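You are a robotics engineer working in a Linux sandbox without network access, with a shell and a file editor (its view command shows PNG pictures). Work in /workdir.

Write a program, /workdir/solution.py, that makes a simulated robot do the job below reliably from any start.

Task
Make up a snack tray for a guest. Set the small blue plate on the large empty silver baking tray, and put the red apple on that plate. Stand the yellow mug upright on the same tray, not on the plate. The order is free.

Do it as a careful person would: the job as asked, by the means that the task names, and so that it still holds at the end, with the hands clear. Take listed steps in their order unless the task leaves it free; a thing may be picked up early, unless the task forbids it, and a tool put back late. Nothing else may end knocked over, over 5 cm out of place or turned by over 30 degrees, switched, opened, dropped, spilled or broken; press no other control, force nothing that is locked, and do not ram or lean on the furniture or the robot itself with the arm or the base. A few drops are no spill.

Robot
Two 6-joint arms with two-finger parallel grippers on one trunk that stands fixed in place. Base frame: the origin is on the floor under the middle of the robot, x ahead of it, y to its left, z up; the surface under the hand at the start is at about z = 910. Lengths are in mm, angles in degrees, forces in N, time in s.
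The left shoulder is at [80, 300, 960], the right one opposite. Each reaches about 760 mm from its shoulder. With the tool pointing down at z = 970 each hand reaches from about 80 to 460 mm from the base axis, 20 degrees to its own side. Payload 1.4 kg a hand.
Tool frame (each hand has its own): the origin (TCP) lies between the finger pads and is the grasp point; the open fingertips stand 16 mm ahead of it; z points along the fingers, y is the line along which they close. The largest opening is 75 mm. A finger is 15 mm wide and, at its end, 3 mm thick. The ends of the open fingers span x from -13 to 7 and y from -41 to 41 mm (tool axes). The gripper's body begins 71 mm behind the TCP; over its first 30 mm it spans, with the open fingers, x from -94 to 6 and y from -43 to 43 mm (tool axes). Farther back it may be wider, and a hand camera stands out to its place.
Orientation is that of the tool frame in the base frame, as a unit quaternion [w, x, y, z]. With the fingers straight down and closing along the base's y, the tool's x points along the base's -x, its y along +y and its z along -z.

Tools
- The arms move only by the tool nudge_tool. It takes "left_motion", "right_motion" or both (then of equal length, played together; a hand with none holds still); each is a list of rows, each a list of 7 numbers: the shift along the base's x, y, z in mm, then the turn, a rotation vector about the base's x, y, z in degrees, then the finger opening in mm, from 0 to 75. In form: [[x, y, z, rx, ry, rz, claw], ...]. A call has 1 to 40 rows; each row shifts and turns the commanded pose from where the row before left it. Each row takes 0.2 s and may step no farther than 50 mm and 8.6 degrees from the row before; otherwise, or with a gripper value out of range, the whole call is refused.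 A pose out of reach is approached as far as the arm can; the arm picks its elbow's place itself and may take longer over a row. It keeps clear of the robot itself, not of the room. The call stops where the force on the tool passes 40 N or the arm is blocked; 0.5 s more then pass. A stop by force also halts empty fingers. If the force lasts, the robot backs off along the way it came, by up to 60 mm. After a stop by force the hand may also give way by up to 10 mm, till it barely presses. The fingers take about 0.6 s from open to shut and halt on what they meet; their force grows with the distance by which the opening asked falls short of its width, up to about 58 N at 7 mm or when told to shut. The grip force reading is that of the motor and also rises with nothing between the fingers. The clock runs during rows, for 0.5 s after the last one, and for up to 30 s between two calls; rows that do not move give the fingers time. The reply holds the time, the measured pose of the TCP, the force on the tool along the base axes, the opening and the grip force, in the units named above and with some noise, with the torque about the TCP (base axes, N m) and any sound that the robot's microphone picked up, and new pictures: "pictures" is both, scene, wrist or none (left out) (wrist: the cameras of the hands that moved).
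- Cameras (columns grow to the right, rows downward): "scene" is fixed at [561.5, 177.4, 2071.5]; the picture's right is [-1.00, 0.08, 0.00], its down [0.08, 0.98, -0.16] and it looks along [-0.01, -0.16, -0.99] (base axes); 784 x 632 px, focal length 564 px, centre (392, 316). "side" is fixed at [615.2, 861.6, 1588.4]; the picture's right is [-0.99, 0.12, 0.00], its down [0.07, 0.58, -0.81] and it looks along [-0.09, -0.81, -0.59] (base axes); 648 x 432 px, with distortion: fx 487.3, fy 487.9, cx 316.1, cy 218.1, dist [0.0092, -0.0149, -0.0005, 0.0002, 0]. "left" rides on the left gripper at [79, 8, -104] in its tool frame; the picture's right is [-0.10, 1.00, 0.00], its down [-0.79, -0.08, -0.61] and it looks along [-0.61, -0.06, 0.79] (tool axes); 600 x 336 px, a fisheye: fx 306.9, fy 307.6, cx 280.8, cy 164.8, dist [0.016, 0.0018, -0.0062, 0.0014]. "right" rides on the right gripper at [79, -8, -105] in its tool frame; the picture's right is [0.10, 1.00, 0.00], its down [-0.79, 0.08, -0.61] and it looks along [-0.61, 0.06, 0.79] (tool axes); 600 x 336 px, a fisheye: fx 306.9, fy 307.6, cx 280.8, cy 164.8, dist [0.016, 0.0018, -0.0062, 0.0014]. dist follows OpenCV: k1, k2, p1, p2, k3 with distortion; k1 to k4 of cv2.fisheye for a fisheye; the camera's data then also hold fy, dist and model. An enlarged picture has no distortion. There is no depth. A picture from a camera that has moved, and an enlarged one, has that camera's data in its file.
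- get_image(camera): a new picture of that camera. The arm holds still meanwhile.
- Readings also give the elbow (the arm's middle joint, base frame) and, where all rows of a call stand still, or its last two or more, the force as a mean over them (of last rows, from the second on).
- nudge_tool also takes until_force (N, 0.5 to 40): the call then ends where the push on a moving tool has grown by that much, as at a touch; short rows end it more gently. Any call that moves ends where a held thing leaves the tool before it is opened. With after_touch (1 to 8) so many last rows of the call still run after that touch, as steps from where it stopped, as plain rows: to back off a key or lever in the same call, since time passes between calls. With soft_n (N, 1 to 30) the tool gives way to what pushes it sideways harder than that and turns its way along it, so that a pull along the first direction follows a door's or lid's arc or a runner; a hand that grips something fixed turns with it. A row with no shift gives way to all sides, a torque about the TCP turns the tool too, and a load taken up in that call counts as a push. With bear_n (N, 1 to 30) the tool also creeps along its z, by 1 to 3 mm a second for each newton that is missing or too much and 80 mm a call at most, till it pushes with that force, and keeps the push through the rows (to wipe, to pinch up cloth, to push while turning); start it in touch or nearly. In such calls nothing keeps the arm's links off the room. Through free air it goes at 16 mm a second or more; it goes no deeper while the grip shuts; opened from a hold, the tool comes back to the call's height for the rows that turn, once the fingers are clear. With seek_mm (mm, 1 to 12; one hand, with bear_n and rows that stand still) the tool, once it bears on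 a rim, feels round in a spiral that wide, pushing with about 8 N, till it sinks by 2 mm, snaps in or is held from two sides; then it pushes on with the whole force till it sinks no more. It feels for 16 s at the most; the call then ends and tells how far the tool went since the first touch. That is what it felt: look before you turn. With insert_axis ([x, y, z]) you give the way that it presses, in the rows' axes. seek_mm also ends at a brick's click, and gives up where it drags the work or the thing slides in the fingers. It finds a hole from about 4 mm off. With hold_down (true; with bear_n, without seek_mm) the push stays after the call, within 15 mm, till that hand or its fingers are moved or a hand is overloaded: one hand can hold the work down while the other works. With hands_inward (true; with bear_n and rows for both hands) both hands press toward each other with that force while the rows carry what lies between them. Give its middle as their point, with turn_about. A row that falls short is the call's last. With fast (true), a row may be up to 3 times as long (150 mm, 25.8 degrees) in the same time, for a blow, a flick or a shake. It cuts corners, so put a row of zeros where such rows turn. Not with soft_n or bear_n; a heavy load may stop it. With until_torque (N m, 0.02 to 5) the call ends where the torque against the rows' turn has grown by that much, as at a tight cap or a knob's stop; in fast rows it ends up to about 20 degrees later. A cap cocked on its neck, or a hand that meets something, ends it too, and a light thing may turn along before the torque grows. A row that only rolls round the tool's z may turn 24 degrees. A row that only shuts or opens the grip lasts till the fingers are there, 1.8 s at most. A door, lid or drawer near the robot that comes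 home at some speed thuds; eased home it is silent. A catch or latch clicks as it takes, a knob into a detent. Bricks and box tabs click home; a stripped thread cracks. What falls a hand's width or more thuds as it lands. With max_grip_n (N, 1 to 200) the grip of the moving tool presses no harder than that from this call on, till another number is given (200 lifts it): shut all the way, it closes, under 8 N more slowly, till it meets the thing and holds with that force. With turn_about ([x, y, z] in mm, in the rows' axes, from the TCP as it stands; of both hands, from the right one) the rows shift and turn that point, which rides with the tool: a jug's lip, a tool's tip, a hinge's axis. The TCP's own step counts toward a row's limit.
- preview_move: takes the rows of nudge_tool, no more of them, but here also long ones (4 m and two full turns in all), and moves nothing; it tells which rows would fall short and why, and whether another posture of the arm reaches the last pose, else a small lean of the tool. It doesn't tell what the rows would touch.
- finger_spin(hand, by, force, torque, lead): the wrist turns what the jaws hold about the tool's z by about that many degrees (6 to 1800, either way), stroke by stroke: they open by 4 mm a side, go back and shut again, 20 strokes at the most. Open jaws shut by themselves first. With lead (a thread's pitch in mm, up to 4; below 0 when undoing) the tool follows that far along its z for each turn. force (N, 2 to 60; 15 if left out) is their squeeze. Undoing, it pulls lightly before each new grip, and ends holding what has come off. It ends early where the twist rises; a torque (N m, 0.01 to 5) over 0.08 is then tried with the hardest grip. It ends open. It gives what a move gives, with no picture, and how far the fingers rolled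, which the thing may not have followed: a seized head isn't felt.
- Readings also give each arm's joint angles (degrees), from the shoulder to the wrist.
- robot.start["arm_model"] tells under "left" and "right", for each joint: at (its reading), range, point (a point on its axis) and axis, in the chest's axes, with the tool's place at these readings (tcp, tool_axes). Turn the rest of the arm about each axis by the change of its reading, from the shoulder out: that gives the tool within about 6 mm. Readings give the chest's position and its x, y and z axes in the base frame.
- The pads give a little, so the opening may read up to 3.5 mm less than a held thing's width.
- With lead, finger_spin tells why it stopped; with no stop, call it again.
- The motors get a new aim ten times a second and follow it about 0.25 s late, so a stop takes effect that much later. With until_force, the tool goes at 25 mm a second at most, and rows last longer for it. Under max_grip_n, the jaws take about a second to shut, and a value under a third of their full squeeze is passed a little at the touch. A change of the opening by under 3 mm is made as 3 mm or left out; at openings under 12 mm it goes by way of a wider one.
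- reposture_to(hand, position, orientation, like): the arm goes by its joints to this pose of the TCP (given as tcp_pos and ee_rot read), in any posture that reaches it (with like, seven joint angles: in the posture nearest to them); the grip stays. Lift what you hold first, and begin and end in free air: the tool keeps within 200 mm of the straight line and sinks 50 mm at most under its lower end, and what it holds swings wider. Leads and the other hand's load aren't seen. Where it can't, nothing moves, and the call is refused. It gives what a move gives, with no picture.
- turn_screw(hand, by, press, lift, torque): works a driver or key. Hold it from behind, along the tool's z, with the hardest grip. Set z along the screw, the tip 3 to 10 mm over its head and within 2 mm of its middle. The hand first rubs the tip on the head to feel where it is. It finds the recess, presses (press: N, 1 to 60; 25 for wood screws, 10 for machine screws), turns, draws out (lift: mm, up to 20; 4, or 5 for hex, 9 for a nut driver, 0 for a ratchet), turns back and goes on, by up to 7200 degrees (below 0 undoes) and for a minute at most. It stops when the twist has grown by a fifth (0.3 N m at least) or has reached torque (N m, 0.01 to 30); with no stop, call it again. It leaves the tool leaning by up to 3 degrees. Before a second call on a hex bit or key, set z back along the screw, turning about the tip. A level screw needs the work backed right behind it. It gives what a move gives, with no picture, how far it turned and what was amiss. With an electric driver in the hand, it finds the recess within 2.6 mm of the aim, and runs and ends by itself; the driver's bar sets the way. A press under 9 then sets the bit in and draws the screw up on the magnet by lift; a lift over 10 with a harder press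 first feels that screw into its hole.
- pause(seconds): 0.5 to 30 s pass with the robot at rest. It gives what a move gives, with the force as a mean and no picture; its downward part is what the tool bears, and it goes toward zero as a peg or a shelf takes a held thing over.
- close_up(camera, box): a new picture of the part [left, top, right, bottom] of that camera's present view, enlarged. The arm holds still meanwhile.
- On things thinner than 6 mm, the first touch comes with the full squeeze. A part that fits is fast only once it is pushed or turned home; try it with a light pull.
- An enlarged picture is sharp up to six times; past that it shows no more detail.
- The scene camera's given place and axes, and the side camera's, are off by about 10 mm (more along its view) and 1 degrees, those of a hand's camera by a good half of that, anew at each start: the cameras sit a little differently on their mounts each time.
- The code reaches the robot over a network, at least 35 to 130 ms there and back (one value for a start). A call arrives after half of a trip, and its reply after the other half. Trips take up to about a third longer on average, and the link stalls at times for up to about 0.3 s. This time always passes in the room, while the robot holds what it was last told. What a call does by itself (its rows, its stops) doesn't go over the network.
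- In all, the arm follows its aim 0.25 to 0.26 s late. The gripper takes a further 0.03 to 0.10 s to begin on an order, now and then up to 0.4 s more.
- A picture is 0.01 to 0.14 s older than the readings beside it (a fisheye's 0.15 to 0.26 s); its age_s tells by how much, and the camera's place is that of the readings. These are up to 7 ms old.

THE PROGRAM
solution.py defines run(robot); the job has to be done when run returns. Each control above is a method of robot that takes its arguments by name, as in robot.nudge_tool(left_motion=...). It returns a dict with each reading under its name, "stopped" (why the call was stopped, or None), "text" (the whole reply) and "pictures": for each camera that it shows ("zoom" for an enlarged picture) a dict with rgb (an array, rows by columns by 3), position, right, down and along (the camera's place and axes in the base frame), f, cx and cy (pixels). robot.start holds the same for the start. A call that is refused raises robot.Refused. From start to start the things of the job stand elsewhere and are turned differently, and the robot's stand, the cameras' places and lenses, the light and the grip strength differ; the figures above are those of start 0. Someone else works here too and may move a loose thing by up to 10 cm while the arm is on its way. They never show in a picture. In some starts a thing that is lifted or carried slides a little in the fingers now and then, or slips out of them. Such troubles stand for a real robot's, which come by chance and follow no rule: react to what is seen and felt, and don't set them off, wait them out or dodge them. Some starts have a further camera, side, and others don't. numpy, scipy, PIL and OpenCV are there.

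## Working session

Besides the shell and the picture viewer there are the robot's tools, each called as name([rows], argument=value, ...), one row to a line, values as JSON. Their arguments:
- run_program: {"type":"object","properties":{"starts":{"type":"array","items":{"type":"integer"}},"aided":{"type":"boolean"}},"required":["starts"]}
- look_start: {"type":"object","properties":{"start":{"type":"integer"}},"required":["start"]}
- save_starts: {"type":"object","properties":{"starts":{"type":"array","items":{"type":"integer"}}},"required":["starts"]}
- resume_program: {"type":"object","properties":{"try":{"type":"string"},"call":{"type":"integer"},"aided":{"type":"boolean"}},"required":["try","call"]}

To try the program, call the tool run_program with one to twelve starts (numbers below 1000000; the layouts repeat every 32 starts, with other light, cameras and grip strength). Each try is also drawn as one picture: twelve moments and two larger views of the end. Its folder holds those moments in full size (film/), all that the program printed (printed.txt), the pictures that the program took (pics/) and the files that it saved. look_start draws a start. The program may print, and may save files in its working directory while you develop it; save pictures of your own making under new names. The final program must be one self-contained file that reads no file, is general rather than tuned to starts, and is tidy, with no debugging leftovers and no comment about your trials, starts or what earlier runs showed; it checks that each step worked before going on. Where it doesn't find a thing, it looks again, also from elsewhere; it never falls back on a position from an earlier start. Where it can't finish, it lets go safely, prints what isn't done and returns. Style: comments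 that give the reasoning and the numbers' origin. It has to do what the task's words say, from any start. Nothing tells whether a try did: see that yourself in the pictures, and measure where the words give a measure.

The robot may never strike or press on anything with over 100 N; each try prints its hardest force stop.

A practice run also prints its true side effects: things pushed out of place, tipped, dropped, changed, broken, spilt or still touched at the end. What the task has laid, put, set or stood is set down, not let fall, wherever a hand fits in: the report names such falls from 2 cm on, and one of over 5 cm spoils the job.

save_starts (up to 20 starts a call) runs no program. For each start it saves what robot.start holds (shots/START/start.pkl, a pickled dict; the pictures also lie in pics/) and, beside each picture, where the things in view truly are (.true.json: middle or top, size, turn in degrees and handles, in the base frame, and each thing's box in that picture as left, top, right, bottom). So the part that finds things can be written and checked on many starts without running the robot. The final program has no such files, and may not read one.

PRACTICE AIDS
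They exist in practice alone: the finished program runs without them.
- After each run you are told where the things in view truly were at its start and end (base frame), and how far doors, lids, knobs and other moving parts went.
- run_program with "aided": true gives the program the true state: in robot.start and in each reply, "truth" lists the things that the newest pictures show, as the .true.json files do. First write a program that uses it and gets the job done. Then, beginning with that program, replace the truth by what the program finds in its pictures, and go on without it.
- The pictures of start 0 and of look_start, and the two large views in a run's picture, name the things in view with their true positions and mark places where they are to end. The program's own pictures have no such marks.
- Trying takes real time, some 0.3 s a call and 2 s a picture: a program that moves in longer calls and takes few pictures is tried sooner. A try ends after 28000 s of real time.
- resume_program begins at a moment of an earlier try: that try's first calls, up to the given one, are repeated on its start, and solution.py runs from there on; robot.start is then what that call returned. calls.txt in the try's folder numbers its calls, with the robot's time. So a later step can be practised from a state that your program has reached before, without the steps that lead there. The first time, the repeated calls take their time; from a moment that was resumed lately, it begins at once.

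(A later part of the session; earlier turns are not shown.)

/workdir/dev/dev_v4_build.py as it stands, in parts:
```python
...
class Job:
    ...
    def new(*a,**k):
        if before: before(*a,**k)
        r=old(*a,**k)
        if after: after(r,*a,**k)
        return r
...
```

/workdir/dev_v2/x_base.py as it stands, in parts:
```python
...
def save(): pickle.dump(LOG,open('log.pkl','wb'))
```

```bash
cd /workdir && sed -n 860,1280p solution.py
```

```text
    def cylinders(self):
        """Upright cylinders (x, y, radius, top) that hold everything but the tray."""
        rows = [(*t.foot[:2], s.radius, t.foot[2] + s.surface[:, 2].max()) for s, t in self.things.items()]
        if MUG in self.things:
            mug = self.things[MUG]
            rows += [(*(mug.foot + r * mug.R[:, 0])[:2], 10.0, mug.foot[2] + HANDLE[0, 1] + 6) for r in (52, 67)]
        return np.concatenate([np.reshape(rows, (-1, 4)), self.clutter])

    def gap(self, points, slack=0.0):
        """Distance from each point to the nearest thing, the tray's rim or the worktop (taken `slack` lower)."""

        def to_block(beside, above):
            return np.hypot(np.maximum(beside, 0), np.maximum(above, 0)) + np.minimum(np.maximum(beside, above), 0)

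        flat = points.reshape(-1, 3)
        depth, height = self.depth(flat), flat[:, 2] - self.floor
        gap = np.minimum(to_block(np.maximum(-depth, depth - TRAY_WALL), height - TRAY_SIZE[2]), height + slack)
        if PLATE in self.things:        # a dish, so that fingers may reach into it
            plate = self.things[PLATE].foot
            out = apart(flat, plate)
            top = plate[2] + np.interp(out, [UNDERSIDES[PLATE][0][0], PLATE.radius], [PLATE_FLOOR, 19])
            gap = np.minimum(gap, to_block(out - PLATE.radius, flat[:, 2] - top))
        for x, y, radius, top in self.without(PLATE).cylinders():
            near = np.flatnonzero((flat[:, 2] < top + 100) & (np.abs(flat[:, 1] - y) < radius + 100))
            beside = np.hypot(flat[near, 0] - x, flat[near, 1] - y) - radius
            gap[near] = np.minimum(gap[near], to_block(beside, flat[near, 2] - top))
        return gap.reshape(points.shape[:-1])


class Load:
    """A thing in the hand: its foot and orientation in the tool frame."""

    def __init__(self, thing, p, R):
        self.shape, self.foot, self.axes = thing.shape, R.T @ (thing.foot - p), R.T @ thing.R

    def at(self, p, R):
        """Where the thing is with the tool at this pose."""
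        return Sighting(self.shape, p + R @ self.foot, R @ self.axes)

    def underside(self):
        """Points (tool frame) that would touch first when it is carried."""
        ring = heading(np.arange(0, 360, 20.0))
        points = np.concatenate([r * ring + h * UP for r, h in UNDERSIDES[self.shape]])
        if self.shape is MUG:
            points = np.concatenate([points, [(r + 5, 0, h - 5) for r, h in HANDLE[3:]]])
        return self.foot + points @ self.axes.T


def shortfall(value, wanted):
    """Cost of having less than a wanted margin: 0 with all of it, 1 with none, steeply more below none."""
    return (np.maximum(wanted - value, 0) / wanted) ** 2 + 2.0 * np.maximum(-value, 0)


def clearance(arm, p, R, width, table, slack=0.0):
    """For each tool pose, the least distance from the hand and arm to anything on the worktop."""
    middles, radii = hand_balls(width, arm.sign)
    hand = p[:, None] + middles @ R.transpose(0, 2, 1)
    elbow, pitch, _ = arm.linkage.joints(arm.linkage.solve(p, R)[0])
    # The elbow's housing stands 65 mm out from its axis; the forearm tapers from it to 40.
    forearm = elbow[:, None] + np.linspace(0, 1, 7)[:, None] * (pitch - elbow)[:, None]
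    return np.minimum((table.gap(hand, slack) - radii).min(1),
                      (table.gap(forearm) - [65, 50, 40, 40, 40, 40, 40]).min(1))


def cheapest(arm, shape, p, R, way, cost, table, wanted, keep):
    """Adds to each pose's cost its want of reach and of clearance, there and along `way`; sorts by the sum.

    The room of 14 degrees or 28 mm is for what a closer look may still change. Only the `keep` best poses by
    reach are tested for clearance. At the plate one fingertip has to come within 2 mm of the surface.
    """
    stations = [p + t * way for t in (0.0, 0.33, 0.66, 1.0)]
    room = arm.linkage.solve(p, R)[1]
    cost = cost + 2 * shortfall(room, 14) + 3 * shortfall(room, 6) + shortfall(arm.linkage.solve(stations[-1], R)[1], 6)
    order = np.argsort(cost)[:keep]
    slack = 12.0 if shape is PLATE else 0.0
    gap = np.min([clearance(arm, s[order], R[order], OPENINGS[shape], table, slack) for s in stations], axis=0)
    cost = cost[order] + 3 * shortfall(gap, wanted)
    return order[np.argsort(cost)], np.sort(cost)


class Grasp:
    """A way to take a thing: the tool's pose and way back out, relative to the thing's foot and upright.

    up: the direction in the thing that is to point upward when it is set down.
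    """

    def __init__(self, offset, R, way, up, cost):
        self.offset, self.R, self.way, self.up, self.cost = offset, R, way, up, cost

    def pose(self, thing, back=0.0):
        """Tool pose `back` mm before the grasp. A thing that stands flat shows the hand which way is truly up."""
        return thing.foot + thing.lean @ (self.offset + back * self.way), thing.lean @ self.R


def way_out(shape, R):
    """Direction in which the hand leaves a thing: back along the fingers, from the mug's rim more upward."""
    return unit(UP - R[..., 2]) if shape is MUG else -R[..., 2]


def view_cost(thing, cameras, table, in_vain):
    """Cost of looking at a thing from these places; in_vain: the directions from which that has failed.

    Before the apple the camera hangs low. What stands between them hides a part of its outline, and the rest then
    seems to belong to a smaller, farther one.
    """
    middle = thing.foot + thing.shape.middle
    cost = np.zeros(len(cameras))
    for direction in in_vain:       # 0.3 is 17 degrees
        cost += np.exp(-(np.linalg.norm(unit(cameras - middle) - direction, axis=1) / 0.3) ** 2)
    if thing.shape is APPLE:
        t = np.array([0.35, 0.5, 0.65, 0.8])
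        sight = cameras[:, None] + t[:, None] * (middle - cameras)[:, None]
        cost += 1.5 * np.clip(1 - table.gap(sight, slack=50) / (t * APPLE.radius), 0, 1).max(1)
    return cost


def righting(arm, stem, R, berth, table):
    """For each tool orientation R at a lying apple: the direction in it to set upright at `berth`, and the cost.

    The hand comes down at another tilt than it lifted with, and so turns the apple by some 45 degrees. With its
    stem within 25 degrees of upright the apple rocks onto its foot; else the next attempt has less to do.
    """
    swing, tilt, roll = combinations(np.arange(-56, 57, 14.0), np.arange(0, 58, 3.0), np.arange(-30, 31, 10.0))
    puts = tool_axes(bearing(berth - arm.linkage.foot) + swing, tilt, roll)
    order, cost = cheapest(arm, APPLE, berth + 32 * UP + 4 * puts[..., 0], puts, 50 * way_out(APPLE, puts),
                           (swing / 110) ** 2, table, 14, keep=len(puts))
    firsts = np.unique((100 * tilt + roll)[order], return_index=True)[1]
    ups = puts[order[firsts], 2]        # the upright in the tool frame, for each tilt and roll at its best swing
    left = angle_between((stem @ R)[:, None], ups)
    cost = cost[firsts] + np.interp(left, [12, 25], [0, 1.5]) + left / 30
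    return np.einsum("nij,nj->ni", R, ups[cost.argmin(1)]), cost.min(1)


def grasps(arm, thing, table, in_vain=(), berth=None):
    """Ways to take a thing, the best first; of those that hold it alike only the best.

    berth: where a lying apple is to be set down upright.
    """
    ahead = bearing(thing.foot - arm.linkage.foot)
    shape = thing.shape
    if shape is PLATE:
        # The rim is a cone that slopes by 30 degrees: one finger goes under it at that slope, 18 mm deep and
        # 5 mm below it. The pads' middle is 5 mm off the TCP, and a rim that is held off its middle rolls.
        yaw, tilt, roll = combinations(ahead + np.arange(-70, 71, 7.0), [60.0], [-90.0, 90.0])
        R = tool_axes(yaw, tilt, roll)
        across = R[..., 1] * np.sign(R[:, 2:, 1])
        offset = -75 * heading(yaw) + 17 * UP + 3 * R[..., 2] + (OPENINGS[PLATE] / 2 - 5) * across + 5 * R[..., 0]
        # The camera is best on the robot's inner side, where nothing tall stands.
        cost, kind = ((yaw - ahead) / 70) ** 2 + 0.3 * (R[:, 1, 0] * arm.sign > 0), roll
    elif shape is MUG:
        # The mug is wider than the fingers open, so they pinch its wall where it runs along their tilt, with the
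        # tips 24 mm below the rim. The inner finger's edges then meet the rim evenly on both sides.
        yaw, tilt, side = combinations(ahead + np.arange(-70, 71, 10.0), np.arange(10, 59, 4.0), [-1.0, 1.0])
        R = tool_axes(yaw, tilt, 0 * yaw)
        middle = 24 * (np.tan(np.radians(45 - tilt)) - np.tan(np.radians(tilt))) / 2
        offset = 38 * heading(yaw + 90 * side) + (92 - 24) * UP - 0.7 * middle[:, None] * heading(yaw) - 15 * R[..., 2]
        from_handle = np.abs(wrap(yaw + 90 * side - bearing(thing.R[:, 0])))
        cost = ((yaw - ahead) / 100) ** 2 + ((tilt - 20) / 30) ** 2 + shortfall(from_handle - 35, 40)
        kind = 2 * tilt + side
    else:
        # The apple is 64 to 67 mm wide and the fingers open 75: the pads go round its middle. At full stretch the
        # fingertips, 15 mm ahead of the TCP, do; a roll then swings the camera out from under the hand.
        choices = np.arange(-60, 61, 10.0), np.arange(22, 77, 3.0), np.arange(-50, 51, 5.0), [-3.0, 3.0, 7.0, 10.0]
        if berth is not None:       # to turn it, the hand may also come from the side or from straight above
            choices = np.arange(-90, 91, 15.0), np.arange(2, 75, 4.0), np.arange(-48, 49, 16.0), [0.0, 10.0]
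        yaw, tilt, roll, short = combinations(ahead + choices[0], *choices[1:])
        R = tool_axes(yaw, tilt, roll)
        offset = 32 * UP + np.interp(short, [-3, 12], [6, -3])[:, None] * R[..., 0] - short[:, None] * R[..., 2]
        cost = ((yaw - ahead) / 120) ** 2 + ((tilt - 25) / 80) ** 2 + (roll / 90) ** 2 + ((short + 3) / 14) ** 2
        kind = tilt
    way = way_out(shape, R)
    # Up to 7 degrees, a lean is the error of the arm's readings, which the worktop shares.
    lean = thing.lean if thing.tilt > 7 else np.eye(3)
    p, back, others = thing.foot + offset @ lean.T, LOOKS[shape][0] * way, table.without(shape)
    cost = cost + view_cost(thing, p + back + lean @ R @ CAMERA, others, in_vain)
    up, turning = (np.tile(UP, (len(R), 1)), 0) if berth is None else righting(arm, thing.stem, R, berth, others)
    order, cost = cheapest(arm, shape, p, lean @ R, back, cost + turning, others, 14, keep=2000)
    firsts = np.sort(np.unique(kind[order], return_index=True)[1])
    return [Grasp(offset[n], R[n], way[n], up[n], cost[k]) for k, n in zip(firsts, order[firsts])]


def tray_spots(table, least_depth):
    """Places on the tray's floor, 10 mm apart, at least so far inside its outer edge."""
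    x, y = combinations(np.arange(-190, 191, 10.0), np.arange(-130, 131, 10.0))
    spots = table.tray.foot + np.column_stack([x, y, np.full(x.size, TRAY_FLOOR)]) @ table.tray.R.T
    return spots[table.depth(spots) >= least_depth]


def mug_spot_cost(table, spots, plates, shoulder, apple_follows):
    """Cost of the mug at each spot (columns) with the plate at each of its places (rows).

    It should have 30 mm to the plate and to the tray's wall, twice what the aim may be off. Beyond 470 mm from
    the shoulder the hand can't stay steep enough for a firm pinch.
    """
    beside = apart(spots, plates[:, None]) - PLATE.radius - MUG.radius
    cost = (2 * shortfall(beside - 6, 30) + 2 * shortfall(table.depth(spots) - TRAY_WALL - MUG.radius - 4, 26)
            + (np.maximum(apart(spots, shoulder) - 470, 0) / 150) ** 2)
    if apple_follows:
        # The hand that brings the apple lies low over the 220 mm behind it, on the way and most of all at the plate.
        hindrance = 0
        for t in (0.0, 0.25, 0.5):
            apples = (plates + t * (table.things[APPLE].foot - plates))[:, None]
            toward = unit((shoulder - apples) * [1, 1, 0])
            along = np.clip(((spots - apples) * toward).sum(-1), 0, 220)
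            aside = apart(spots, apples + along[..., None] * toward)
            hindrance = np.maximum(hindrance, (1 - t) * (np.maximum(110 - aside, 0) / 110) ** 2)
        cost = cost + hindrance * (1 + (apart(plates, shoulder) / 600) ** 6)[:, None]
    return cost


def spots_for(shape, table, shoulder, apple_follows):
    """Places where a thing may be set down, and their costs; shoulder: that of the arm for the mug and apple."""
    if shape is APPLE:
        # The plate's floor is flat for 45 mm round its middle, so the apple may stand a little toward the arm.
        plate = table.things[PLATE].foot
        off = np.array([0.0, 8.0, 16.0])
        return plate + PLATE_FLOOR * UP + off[:, None] * unit((shoulder - plate) * [1, 1, 0]), (off / 22) ** 2
    mug_spots = tray_spots(table, TRAY_WALL + MUG.radius + 6)
    if shape is MUG:
        plate = table.things[PLATE].foot if PLATE in table.things else table.tray.foot
        spots, cost = mug_spots, mug_spot_cost(table, mug_spots, plate[None], shoulder, apple_follows)[0]
    else:
        # The plate has to leave a good spot for the mug, and to lie where the apple can easily be brought.
        spots = tray_spots(table, PLATE.radius + 14)
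        cost = (1.5 * shortfall(table.depth(spots) - PLATE.radius - 10, 30)
                + (np.maximum(apart(spots, shoulder) - 560, 0) / 100) ** 2
                + mug_spot_cost(table, mug_spots, spots, shoulder, apple_follows).min(1))
    for x, y, radius, _ in table.without(shape).without(PLATE).cylinders():
        cost = cost + 2 * shortfall(apart(spots, np.array([x, y, 0])) - radius - shape.radius - 5, 20)
    best = np.argsort(cost)[:40]
    return spots[best], cost[best]


def placing(arm, load, spots, spot_cost, table, last=None):
    """The best tool pose at which the load stands on one of the spots, and its cost; last: the pose chosen before."""
    shape = load.shape
    # The tool's orientation with the load upright and the hand facing along the base's x. At the plate the fingers
    # point that way; else they may be too steep to tell, but close across it.
    upright = load.axes.T
    upright = turn([0, 0, -bearing(upright[:, 2]) if shape is PLATE else 90 - bearing(upright[:, 1])]) @ upright
    # Leaning the load (its far side down) lifts the hand off the tray's rim; it rocks flat as it is let go.
    # The mug may have a drink in it, so its lean costs most; the apple's costs little where it can't leave the dish.
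    in_dish = PLATE in table.things and apart(spots[0], table.things[PLATE].foot) < PLATE.radius
    leans, banks, tolerated = {PLATE: ([0.0, 3, 6, 9, 12], [0.0], 14), MUG: ([-12.0, -6, 0, 6, 12], [0.0], 6),
                               APPLE: (np.arange(-18, 25, 6.0), np.arange(-24, 25, 12.0), 18 if in_dish else 6)}[shape]
    spot, swing, lean, bank = combinations(np.arange(len(spots)), np.arange(-70, 71, 7.0), leans, banks)
    yaw = bearing((spots[spot] - arm.linkage.foot).T) + swing
    R = turn(yaw[:, None] * UP) @ turn(np.column_stack([bank, lean, 0 * lean])) @ upright
    slant = np.hypot(lean, bank)
    p = spots[spot] + UNDERSIDES[shape][0][0] * np.sin(np.radians(slant))[:, None] * UP - R @ load.foot
    cost = spot_cost[spot] + (swing / 110) ** 2 + (slant / tolerated) ** 2
    if last is not None:        # small changes of the picture shouldn't send the hand to and fro
        cost = cost + np.minimum(apart(p, last[0]) / 100 + np.linalg.norm(R - last[1], axis=(1, 2)) / 2, 0.6)
    if shape is MUG:
        handle = spots[spot] + (HANDLE[:, 0].max() + 5) * R @ load.axes[:, 0]
        cost = cost + shortfall(table.depth(handle) + 15, 35)
        for x, y, radius, _ in table.cylinders():
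            cost = cost + shortfall(apart(handle, np.array([x, y, 0])) - radius - 5, 20)
    order, cost = cheapest(arm, shape, p, R, 50 * way_out(shape, R), cost, table, 8 if shape is PLATE else 14, keep=600)
    return (p[order[0]], R[order[0]]), cost[0]


def at_level(arm, pose, z):
    """A pose brought to height z, or the nearest to that within reach."""
    return arm.linkage.nearest(np.append(pose[0][:2], z), pose[1])


def route(arm, goal, table):
    """The lowest way of an empty hand to a pose that clears the things on the worktop: up, across and down."""
    best = (-np.inf, None)
    for level in max(arm.p[2], goal[0][2]) + np.arange(0, 120, 10.0):
        a, b = at_level(arm, arm.pose, level), at_level(arm, goal, level)
        path = line(arm.pose, a, 35) + arm.by_joints(a, b, 45) + line(b, goal, 30)
        p, R = stacked([arm.pose] + path)
        # The 28 mm cover the cameras' error and the arm's straying; near its ends a way can't be clearer than they are.
        spare = clearance(arm, p, R, max(arm.width, arm.opening), table) - 28
        excused = np.minimum(*(min(spare[k], 0) - 2 + 0.25 * np.linalg.norm(p - p[k], axis=1) for k in (0, -1)))
        worst = (spare - np.minimum(excused, 0)).min()
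        if worst >= 0:
            return path
        if worst > best[0] + 1:
            best = (worst, path)
    return best[1]


def stretch(arm, load, goal, table):
    """The next part of a load's way to over `goal`, as low as it can be: poses, and whether it is the last part.

    It runs straight, so that the load stays upright, but bends aside where that saves lifting it over something.
    """
    parts = np.ceil(max(apart(arm.p, goal[0]), 1.0) / STRETCH)
    p, R = between(arm.pose, goal, 1 / parts)
    lowest = goal[0][2] + 16 + (BOARD if load.shape is PLATE else 0)        # the plate comes off the board
    options = []
    for aside in (0.0,) if parts == 1 else (0.0, -20.0, 20.0, -40.0, 40.0, -60.0, 60.0):
        end = (arm.p + turn(aside * UP) @ (p - arm.p), R)
        if end[0][0] > max(arm.p[0], goal[0][0]) + 10:      # farther back stand things that no survey maps
            continue
        for level in lowest + np.arange(0, 150, 4.0):
            a, b = at_level(arm, arm.pose, level), at_level(arm, end, level)
            across = [a] + line(a, b, 22)
            ps, Rs = stacked(across)
            # 10 mm to all sides, and the rest of the headroom below.
            sunk = ps[:, None] + load.underside() @ Rs.transpose(0, 2, 1) - (HEADROOM[load.shape] - 10) * UP
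            if table.gap(sunk).min() >= 10 and clearance(arm, ps, Rs, arm.width, table).min() >= 14:
                break
        # A load that gives way in the grip would brush light things off, so it rather passes 30 mm beside them.
        beside = apart((ps + Rs @ load.foot)[1:, None], table.clutter[:, :3]) - load.shape.radius - table.clutter[:, 2]
        trouble = max(level - goal[0][2] - 45, 0) + 1.5 * np.clip(30 - beside.min(initial=30), 0, 40)
        options.append((trouble + 0.5 * apart(b[0], goal[0]), line(arm.pose, a, 16) + across))
        if trouble <= 5 and aside == 0:
            break
    return min(options, key=lambda option: option[0])[1], parts == 1


FLAT = [10, 10, 0, 0, 0, 0]     # freedom of a thing that stands on a known level


def identify(view, shape, table, least=0.5):
    """Finds a thing anywhere on the worktop and stands it on what bears it: worktop, board, tray or plate."""
    places, freedom, from_hand = grid(*AREA, TOP), FLAT, view.model == "fisheye"
    if from_hand:
        # That camera looks low and is some degrees off, so the thing's size has to tell how far away it is.
        # At 600 mm the apple is only 33 pixels wide, and farther things are left to the other hand.
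        places, freedom = places[apart(places, view.position) < 600], [15, 15, 15, 0, 0, 0]
    thing = find(view, shape, places, freedom, least=least)
    # From the side, the mug's shaded wall can pass for the apple; but side by side their middles are 73 mm apart.
    if thing is None or (shape is APPLE and MUG in table.things and apart(thing.foot, table.things[MUG].foot) < 60):
        return None
    z = TOP
    round_it = view.project(thing.foot + (shape.radius + 12) * heading(np.arange(0, 360, 15.0)))
    if shape is APPLE and PLATE in table.things and apart(thing.foot, table.things[PLATE].foot) < 60:
        z = table.things[PLATE].foot[2] + PLATE_FLOOR
    elif table.depth(thing.foot) > 0:
        z += TRAY_FLOOR
    elif is_dark(view, np.median(sample(view.light, round_it))):
        z += BOARD
    if not from_hand:
        thing = fit_outline(view, Sighting(shape, view.on_level(view.project(thing.foot), z), thing.R), FLAT, (4, 3))
    if shape is MUG:
        thing = turned_to_handle(view, thing)
    return thing.shifted((z - thing.foot[2]) * UP)


def locate(view, expected, within, lean):
    """A thing as a hand's camera sees it, up to `within` mm and about `lean` degrees from as expected, or None."""
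    # An error of some degrees in the arm's readings makes the worktop seem up to 25 mm off its height.
    places = np.concatenate([grid(expected.foot - within, expected.foot + within, expected.foot[2] + dz)
                             for dz in (-24, -12, 0, 12)])
    if expected.shape is APPLE:
        return find_apple(view, expected, places)
    if within <= 30:
        seen = fit_outline(view, expected, [8, 8, 8, lean, lean, 0], (8, 5, 4, 3, 3))
        if seen.matched >= 0.6 and seen.visible >= 0.3:
            return seen
    return find(view, expected.shape, places, [12, 12, 12, lean, lean, 0], expected.R)


def locate_held(view, held, p, R):
    """A held thing as the hand's camera sees it, or None: it can only turn about the grip or slide down the pads."""
    if held.shape is APPLE:     # it is round, so only its place shows; it may sink by 25 mm and still be held
        middle = held.foot + held.R @ APPLE.middle
        seen = locate(view, Sighting(APPLE, middle - APPLE.middle, np.eye(3), stem=held.R[:, 2]), 24, 0)
        between_pads = seen is not None and abs((seen.foot + APPLE.middle - p) @ R[:, 1]) < 6
        return held.shifted(seen.foot + APPLE.middle - middle) if between_pads else None
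    down = unit(R[2, 1] * R[:, 1] - UP)
    fits = [fit_outline(view, held.shifted(slide * down), [2, 2, 2, 5, 5, 0], (8, 5, 4, 3, 3), pivot=p)
            for slide in (0, 10, 20)]
    # Glare and the mug's stripes give edges too, so a slide has to fit clearly better, and any fit well.
    best = max(fits, key=lambda fit: fit.matched + 0.15 * (fit is fits[0]))
    return best if best.matched >= 0.75 else None


class Job:
    """Surveys the worktop, and takes one thing after the other to its place until none is missing."""

    def __init__(self, robot):
        self.robot = robot
        self.arms = [Arm(robot, "left"), Arm(robot, "right")]
        self.rises = {}             # by how much each fixed camera stands higher than stated
        self.table = None           # as the scene camera sees it
        self.offsets = []           # every measure so far of where a hand finds a thing, less where that camera does
        self.unmeasured = set(self.arms)    # the arms that have no such measure of their own yet
        self.in_vain = []           # every look of a hand that failed: at which place, and from which direction
        self.mug_first = False      # whether the mug has to go before the apple
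        self.origins = {}           # where each thing was first seen
        self.berth = None           # where the apple is to be set down first, if it has to be turned

    # ---- Looking

    def overview(self, camera="scene"):
        """A picture of a fixed camera. The tray's known size tells once how high that camera really is."""
        view = View(self.robot.get_image(camera=camera)["pictures"][camera])
        if camera not in self.rises:
            tray = find_tray(view, 6)
            if tray is not None:
                self.rises[camera] = TOP - tray.foot[2]
        view.position[2] += self.rises.get(camera, 0.0)
        return view

    def views(self):
        """Pictures of the worktop from ever more places; swinging an arm also uncovers what it may have hidden."""
        yield self.overview()
        if "side" in self.robot.start["pictures"]:
            yield self.overview("side")
        for arm in self.arms:
            for swing in (0, -30, 60):
                self.park(arm, swing)
                yield self.overview()
                view = arm.look()
                view.position -= arm.offset
                yield view
            self.park(arm)

    def survey(self):
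        """Finds the tray and the three things afresh; what one picture doesn't show is sought in the next."""
        table = None
        for view in self.views():
            tray = None if view.model == "fisheye" else find_tray(view)
            if table is None and tray is not None:
                table, first = Table(tray, {}), view
```

```bash
cd /workdir && sed -n 1280,1650p solution.py
```

```text
                table, first = Table(tray, {}), view
            elif tray is not None:
                view.position += table.tray.foot - tray.foot        # the cameras are to agree on the tray
            if table is None:
                continue
            for shape in (PLATE, MUG, APPLE):
                if shape not in table.things:
                    # The later pictures are slanted and show more of the room, so they have to fit better,
                    # though from the side the mug's stripes and handle break a third of its outline.
                    thing = identify(view, shape, table, 0.5 if view is first else 0.58 if shape is MUG else 0.7)
                    if thing is not None:
                        table.things[shape] = thing
                        self.origins.setdefault(shape, thing.foot)
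            if len(table.things) == 3:
                break
        if table is None:
            raise Trouble("the tray is not to be seen")
        self.table = Table(table.tray, table.things, find_clutter(first, table.things))
        for arm in self.arms:
            self.park(arm)
        if APPLE in table.things:
            table.things[APPLE].stem = self.stem(table.things[APPLE])

    def stem(self, apple):
        """Which way the apple's stem points. The scene camera shows it 35 pixels wide, so the picture is enlarged."""
        view, middle = View(self.robot.start["pictures"]["scene"]), apple.foot + APPLE.middle
        view.position[2] += self.rises.get("scene", 0.0)
        centre, half = view.project(middle), 55 * view.pixels_per_mm(middle)
        box = np.concatenate([centre - half, centre + half]).astype(int).tolist()
        try:
            zoom = View(self.robot.close_up(camera="scene", box=box)["pictures"]["zoom"])
        except self.robot.Refused:      # the apple is at the picture's edge
            return UP
        zoom.position = view.position
        return find_stem(zoom, apple)

    def refresh(self, held=None):
        """Notes what has been moved, with an arm in the way: what is hidden is taken to stand where it stood."""
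        view, table = self.overview(), self.table
        tray = find_tray(view)

        def better(new, old):
            return new.matched > fit_outline(view, old, [2, 2, 0, 0, 0, 0.5], (4,)).matched + 0.15

        # A hidden part shifts a fit by a few millimetres, so only more than 12 count as a move; 100 is the most.
        if tray is not None:
            rim = tray.foot + TRAY.surface @ tray.R.T
            if table.depth(rim).min() < -12 and better(tray, table.tray):
                table.tray = tray
        for shape, old in table.without(held).things.items():
            thing = identify(view, shape, table)
            if thing is not None and 12 < apart(thing.foot, old.foot) < 120 and better(thing, old):
                table.things[shape], thing.stem = thing, old.stem
        return view

    def seen_by(self, arm):
        """The worktop in the terms of this arm's readings."""
        return self.table.shifted(arm.offset)

    def agrees(self, arm, seen):
        """Takes a hand's sighting as the measure of that arm's offset, unless the thing may have been moved unseen.

        Most of an offset is the scene camera's error, so it is alike for both arms and all places to some 20 mm.
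        One that is unlike all earlier ones is believed only when a second attempt gives it again.
        """
        offset = seen.foot - self.table.things[seen.shape].foot
        believed = not self.offsets or apart(np.array(self.offsets), offset).min() < 30
        self.offsets.append(offset)
        if believed:
            self.measured(arm, offset)
        return believed

    def measured(self, arm, offset):
        """Sets an arm's offset. Its level part also serves the other arm, until that has measured its own."""
        self.unmeasured.discard(arm)
        for other in self.unmeasured:
            other.offset = offset * [1, 1, 0]
        arm.offset = offset

    def lose_sight(self, arm, shape):
        """Ends an attempt after a failed look. If the thing hasn't been moved, the next one comes from elsewhere."""
        middle = self.table.things[shape].foot + shape.middle
        self.in_vain.append((middle, unit(arm.p + arm.R @ CAMERA - arm.offset - middle)))
        raise Trouble(f"the {shape.name} is not seen where it was")

    def missing(self):
        """The things that are not yet where they belong; each must be clear of any rim by a few millimetres."""
        if self.table is None:
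            return [PLATE, APPLE, MUG]
        plate, apple, mug = (self.table.things.get(shape) for shape in (PLATE, APPLE, MUG))
        done = {
            PLATE: plate is not None and self.table.depth(plate.foot) > PLATE.radius + 7,
            APPLE: apple is not None and plate is not None and apart(apple.foot, plate.foot) < 45,
            # The mug is only recognised by its round, open mouth, so one that is found stands upright.
            MUG: mug is not None and self.table.depth(mug.foot) > MUG.radius + TRAY_WALL - 3
            and (plate is None or apart(mug.foot, plate.foot) > PLATE.radius + MUG.radius + 2),
        }
        return [shape for shape, ok in done.items() if not ok]

    # ---- Planning

    def arms_for(self, shape):
        """Both arms, the one nearer to the thing first."""
        return sorted(self.arms, key=lambda arm: apart(arm.linkage.foot, self.table.things[shape].foot))

    def berth_for_apple(self):
        """A place at which to stand a lying apple up, or None if there is no need or no place.

        The plate is too far off: only about 400 mm from a shoulder can the hand be both steep and flat. Between
        the places where the mug and the apple first stood there is sure to be worktop.
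        """
        if APPLE not in self.table.things or not self.table.things[APPLE].lies or MUG not in self.origins:
            return None
        spots = np.linspace(self.origins[MUG], self.origins[APPLE], 20)
        away = np.min([apart(spots, arm.linkage.foot) for arm in self.arms], axis=0)
        room = self.table.without(APPLE).gap(spots + 10 * UP, slack=100) - APPLE.radius
        return spots[np.argmin(((away - 400) / 80) ** 2 + 2 * shortfall(room, 50))]

    def spots(self, arm, shape, table):
        """Places for a thing, and their costs. The plate's has to suit the arm that brings the other two."""
        if shape is APPLE and self.berth is not None:
            return (self.berth + arm.offset)[None], np.zeros(1)
        others = [other for other in (APPLE, MUG) if other in self.table.things]
        if shape is PLATE and others:
            arm = self.arms_for(others[0])[0]
        return spots_for(shape, table, arm.linkage.foot, self.mug_first)

    def plan(self, arm, thing, table):
        """The grasp that is best for taking a thing and setting it down, and the cost of both."""
        others = table.without(thing.shape)
        spots = self.spots(arm, thing.shape, others)
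        foot = self.table.things[thing.shape].foot
        in_vain = [direction for place, direction in self.in_vain if apart(place, foot) < 12]
        best = (None, np.inf)
        berth = spots[0][0] if thing.shape is APPLE and self.berth is not None else None
        for grasp in grasps(arm, thing, table, in_vain, berth):
            if grasp.cost < best[1]:
                load = Load(thing.turned(grasp.up), *grasp.pose(thing))
                cost = grasp.cost + placing(arm, load, *spots, others)[1]
                best = min(best, (grasp, cost), key=lambda option: option[1])
        return best

    def next_thing(self, todo):
        """The plate comes first, then the apple, unless the mug is in the way of taking, turning or carrying it."""
        self.mug_first = False
        if APPLE in todo and MUG in todo:
            arm = self.arms_for(APPLE)[0]
            table = self.seen_by(arm)
            apple, goal = table.things[APPLE], table.tray if PLATE in todo else table.things[PLATE]
            table = table.without(APPLE)
            grasp = grasps(arm, apple, table.without(MUG))[0]
            p, R = grasp.pose(apple)
            swing = bearing(goal.foot - arm.linkage.foot) - bearing(apple.foot - arm.linkage.foot)
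            path = (line(grasp.pose(apple, LOOKS[APPLE][0]), (p, R), 20)
                    + line((p + 25 * UP, R), (p + goal.foot - apple.foot + 25 * UP, turn(swing * UP) @ R), 20))
            hindered, free = (clearance(arm, *stacked(path), OPEN, t) for t in (table, table.without(MUG)))
            self.mug_first = self.berth is not None or bool(np.any(hindered < np.minimum(free, 20)))
        return PLATE if PLATE in todo else MUG if self.mug_first else todo[0]

    def choose_arm(self, shape):
        """The arm on the thing's side, or the other one if that is much better placed; and its grasp."""
        options = []
        for arm in self.arms_for(shape):
            table = self.seen_by(arm)
            options.append((arm, *self.plan(arm, table.things[shape], table)))
            if options[-1][2] < 4:      # from about 4 on, some margin is wholly used up
                break
        return min(options, key=lambda option: option[2])[:2]

    # ---- Moving

    def park(self, arm, swing=30):
        """Folds an arm back behind the worktop's edge, swung outward, with its camera facing the worktop."""
        goal = arm.linkage.pose([swing * arm.sign, -35, 112, 70, 0, 0])
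        if np.linalg.norm(arm.p - goal[0]) > 25:
            arm.follow(route(arm, goal, self.seen_by(arm)) if self.table else arm.by_joints(arm.pose, goal, 45))

    def prepare(self):
        """Parks both arms, and on the way finds out where their cameras sit."""
        for arm in self.arms:
            # A hand may begin below the worktop's edge: it goes straight up, to over the mug's height.
            arm.follow(line(arm.pose, (np.append(arm.p[:2], max(arm.p[2], TOP + 105)), arm.R), 35))
            views = [View(self.robot.start["pictures"][arm.side]), arm.picture()]
            for swing in (30, 0, -20):      # the dark fingers need a light background in some of the pictures
                self.park(arm, swing)
                views.append(arm.picture())
                if arm.calibrate(views) > 0.4:
                    break
            self.park(arm)

    def approach(self, arm, shape, grasp):
        """Brings the hand before a thing; returns where its camera sees it."""
        table = self.seen_by(arm)
        arm.opening = OPENINGS[shape]
        p, R = grasp.pose(table.things[shape], LOOKS[shape][0])
        arm.follow(route(arm, at_level(arm, (p, R), p[2] + 20), table))     # higher: the arm's error isn't known yet
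        self.refresh()
        expected = self.seen_by(arm).things[shape]
        # A thing that lies across the tray's rim leans by up to 14 degrees.
        seen = locate(arm.look(), expected, 70, 8 if abs(table.depth(expected.foot)) < shape.radius else 2.5)
        if seen is None or not self.agrees(arm, seen):
            self.lose_sight(arm, shape)
        return seen

    def line_up(self, arm, seen):
        """Plans the grasp anew for a thing as the hand sees it, and goes to where that grasp begins."""
        table = self.seen_by(arm)
        grasp = self.plan(arm, seen, table)[0]
        arm.follow(route(arm, arm.linkage.nearest(*grasp.pose(seen, LOOKS[seen.shape][0])), table))
        return grasp

    def pick(self, arm, shape, grasp):
        """Takes a thing and lifts it a little; returns how it lies in the hand."""
        seen = self.approach(arm, shape, grasp)
        grasp = self.line_up(arm, seen)
        for back in LOOKS[shape]:
            arm.settle(*grasp.pose(seen, back), within=4 if back > 60 else 1.5)
            last, seen = seen, locate(arm.look(), seen, 24, 2.5)
            if seen is None or apart(seen.foot, last.foot) > 18:      # twice what two looks differ by
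                self.lose_sight(arm, shape)
            # The first look may be 10 mm off, which at full stretch can call for another grasp.
            if back == LOOKS[shape][0] and arm.linkage.solve(*grasp.pose(seen))[1] < 4:
                grasp = self.line_up(arm, seen)
            if arm.linkage.solve(*grasp.pose(seen))[1] < -4:    # so far short, the fingers would only push it away
                raise Trouble(f"the {shape.name} is out of reach")
        self.agrees(arm, seen)
        arm.settle(*grasp.pose(seen, LOOKS[shape][-1]))
        p, R = grasp.pose(seen)
        if shape is PLATE:      # once past the rim, the lower finger closes its gap, so as to clear the board's edge
            p = p + 4.5 * np.sign(R[2, 1]) * R[:, 1]
        arm.settle(p, R, step=12, tries=2)
        load = Load(seen.turned(grasp.up), *arm.pose)
        # Crockery is held off its middle and needs the full grip; 30 N is twenty times the apple's weight.
        arm.grip(0.0, max_grip_n=30 if shape is APPLE else 200)
        if not self.holds(arm, shape):
            raise Trouble(f"the {shape.name} was missed")
        arm.relax()
        arm.settle(arm.p + 25 * UP, arm.R, within=4, step=15, tries=4)
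        return self.check_load(arm, load)

    def holds(self, arm, shape):
        """Whether the thing is in the fingers. Where its loss ends a move, they haven't yet had the time to shut."""
        lost = "left the tool" in (arm.reply["stopped"] or "")
        return arm.opening == 0 and not lost and HELD_WIDTHS[shape][0] < arm.width < HELD_WIDTHS[shape][1]

    def check_load(self, arm, load):
        """Makes sure that the load is still held; returns how it lies now."""
        seen = locate_held(arm.look(), load.at(*arm.pose), *arm.pose)
        if not self.holds(arm, load.shape):
            raise Trouble(f"the {load.shape.name} has slipped out")
        return load if seen is None else Load(seen, *arm.pose)

    def take_bearings(self, arm, load):
        """Near the tray, notes what has been moved, and measures the arm's offset there if the load is in sight."""
        held = load.at(*arm.pose)
        foot = held.foot - arm.offset
        # The hand hides much of the load; a third of its outline still places it to 5 mm.
        seen = find(self.refresh(load.shape), load.shape, grid(foot - 70, foot + 70, foot[2]), FLAT, held.R, 0.35)
        if seen is not None and (seen.matched > 0.5 or apart(seen.foot, foot) < 25):
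            self.measured(arm, held.foot - seen.foot)
            self.offsets.append(arm.offset)

    def deliver(self, arm, load):
        """Carries a load to its place, choosing that anew after every look, and sets it down."""
        goal, arrived = None, False
        for _ in range(12):
            table = self.seen_by(arm).without(load.shape)
            goal = placing(arm, load, *self.spots(arm, load.shape, table), table, goal)[0]
            if arrived and apart(arm.p, goal[0]) < 25 and np.linalg.norm(turn_between(arm.R, goal[1])) < 12:
                break
            path, arrived = stretch(arm, load, goal, table)
            arm.follow(path)
            load = self.check_load(arm, load)
            if apart(arm.p, goal[0]) < 1.2 * STRETCH:
                self.take_bearings(arm, load)
        else:
            raise Trouble(f"the {load.shape.name} can't be brought to its place")
        arm.settle(*at_level(arm, goal, arm.p[2]), within=3)
        arm.settle(*at_level(arm, goal, goal[0][2] + 22), within=3)
        self.lower(arm, *goal)
        self.table.things[load.shape] = load.at(*arm.pose).shifted(-arm.offset)
        self.let_go(arm, load.shape)

    def lower(self, arm, p, R):
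        """Goes down in steps of 6 mm until the load stands; p: where that is expected.

        The force readings are too rough for these light things, but the soft arm stays behind its command when
        they touch. Friction alone can hold it for two steps, so well above p it takes four to be sure.
        """
        heights, stalled = [arm.p[2]], 0
        while stalled < (2 if arm.p[2] < p[2] + 14 else 4):
            if len(heights) > 30:
                raise Trouble("nothing was felt under the load")
            arm.follow([at_level(arm, (p, R), heights[0] - 6 * len(heights))], learn=False)
            stalled = stalled + 1 if heights[-1] - arm.p[2] < 1.8 else 0
            heights.append(arm.p[2])
        arm.relax()

    def let_go(self, arm, shape):
        """Opens the hand and draws it back."""
        arm.grip(OPENINGS[shape])
        way = way_out(shape, arm.R)
        if shape is PLATE:      # flatter at first, so that the lower finger doesn't lift the rim
            arm.follow(line(arm.pose, (arm.p + 24 * unit(way * [1, 1, 0.75]), arm.R), 10))
        arm.follow(line(arm.pose, (arm.p + 60 * way, arm.R), 15))

    def recover(self, arm, shape):
        """After a trouble, sets down what the hand may still hold and takes the arm out of the way."""
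        for step in (lambda: self.holds(arm, shape) and self.lower(arm, arm.p - 60 * UP, arm.R),
                     lambda: self.let_go(arm, shape), lambda: self.park(arm)):
            try:
                step()
            except Trouble as trouble:
                print("While backing off:", trouble)

    def work(self):
        """Goes on until nothing is missing, or nothing more can be done about it."""
        self.prepare()
        # Seven attempts allow for a thing being moved, missed and dropped; turning the apple has its own six.
        attempts, turns = {PLATE: 7, APPLE: 7, MUG: 7}, 6
        # Crockery that has slipped out may lean on a rim, which doesn't show from above, so it is set down anew
        # wherever it lies. The apple rolls to rest by itself, though not always on its foot.
        dropped = set()
        while True:
            self.survey()
            if not self.missing():      # it has to last: an apple that is still rolling shows in a second look
                self.robot.pause(seconds=2)
                self.survey()
            missing = self.missing()
            self.berth = self.berth_for_apple() if turns > 0 else None
            amiss = {*missing, *dropped} | ({APPLE} if self.berth is not None else set())
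            todo = [shape for shape in attempts if attempts[shape] and shape in amiss and shape in self.table.things]
            if APPLE in todo and PLATE in missing and PLATE not in todo:        # it needs the plate in place
                todo.remove(APPLE)
            if not todo:
                return
            shape = self.next_thing(todo)
            if shape is APPLE and self.berth is not None:
                turns -= 1
            else:
                attempts[shape] -= 1
            if shape is PLATE and APPLE not in missing:     # the apple rides along, so it is no obstacle
                del self.table.things[APPLE]
                self.mug_first = False
            arm, grasp = self.choose_arm(shape)
            try:
                self.deliver(arm, self.pick(arm, shape, grasp))
                dropped.discard(shape)
                self.park(arm)
            except Trouble as trouble:
                print("Looking again:", trouble)
                if shape is not APPLE and arm.opening == 0 and not self.holds(arm, shape):
                    dropped.add(shape)
                self.recover(arm, shape)


def run(robot):
    """Does the job and prints how it stands at the end."""
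    job = Job(robot)
    try:
        job.work()
    except Trouble as trouble:      # only comes from looking and parking, with empty hands
        print("Giving up:", trouble)
    places = {PLATE: "the plate is not on the tray", APPLE: "the apple is not on the plate",
              MUG: "the mug does not stand on the tray"}
    missing = [places[shape] for shape in job.missing()]
    if job.table is not None and any(thing.lies for thing in job.table.things.values()):
        missing.append("the apple lies on its side")
    print("Not done: " + "; ".join(missing) + "." if missing else "The snack tray is made up.")
```

```bash
cd /workdir && sed -n 60,100p runs/047_start478/calls.txt | cut -c1-260
```

```text
60 87.4 s nudge_tool
61 88.2 s nudge_tool
62 89.0 s nudge_tool
63 89.8 s nudge_tool
64 91.3 s nudge_tool
65 92.1 s nudge_tool
66 93.4 s nudge_tool
67 94.2 s nudge_tool
68 95.3 s nudge_tool
69 96.1 s nudge_tool
70 96.9 s nudge_tool
71 97.6 s nudge_tool
72 98.4 s nudge_tool
73 101.1 s nudge_tool
74 102.5 s nudge_tool
75 104.2 s nudge_tool
76 107.4 s nudge_tool
77 107.4 s get_image
78 109.5 s get_image
79 113.8 s nudge_tool
80 113.9 s get_image
81 116.0 s nudge_tool
82 118.1 s nudge_tool
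83 118.2 s get_image
84 120.2 s nudge_tool
85 124.4 s nudge_tool
86 124.5 s get_image
87 126.5 s nudge_tool
88 128.6 s nudge_tool
89 130.6 s nudge_tool
90 130.6 s get_image
91 132.8 s nudge_tool
92 134.8 s nudge_tool
93 134.8 s get_image
94 136.5 s nudge_tool
95 140.8 s nudge_tool
96 140.8 s get_image
97 142.5 s nudge_tool
98 144.3 s nudge_tool
99 144.4 s close_up
100 155.8 s nudge_tool
```

```bash
cd /workdir/runs/047_start478 && python3 - <<'E'
from PIL import Image
names=['068_left','071_left','075_left','087_left']
ims=[Image.open(f'pics/{n}.png') for n in names]
W=Image.new('RGB',(1200,672))
for k,i in enumerate(ims): W.paste(i,((k%2)*600,(k//2)*336))
W.save('/tmp/m478.png')
E
ls film
```

```text
00_0s.png
01_22s.png
02_44s.png
03_56s.png
04_79s.png
05_95s.png
06_114s.png
07_131s.png
08_156s.png
09_190s.png
10_221s.png
11_241s.png
```

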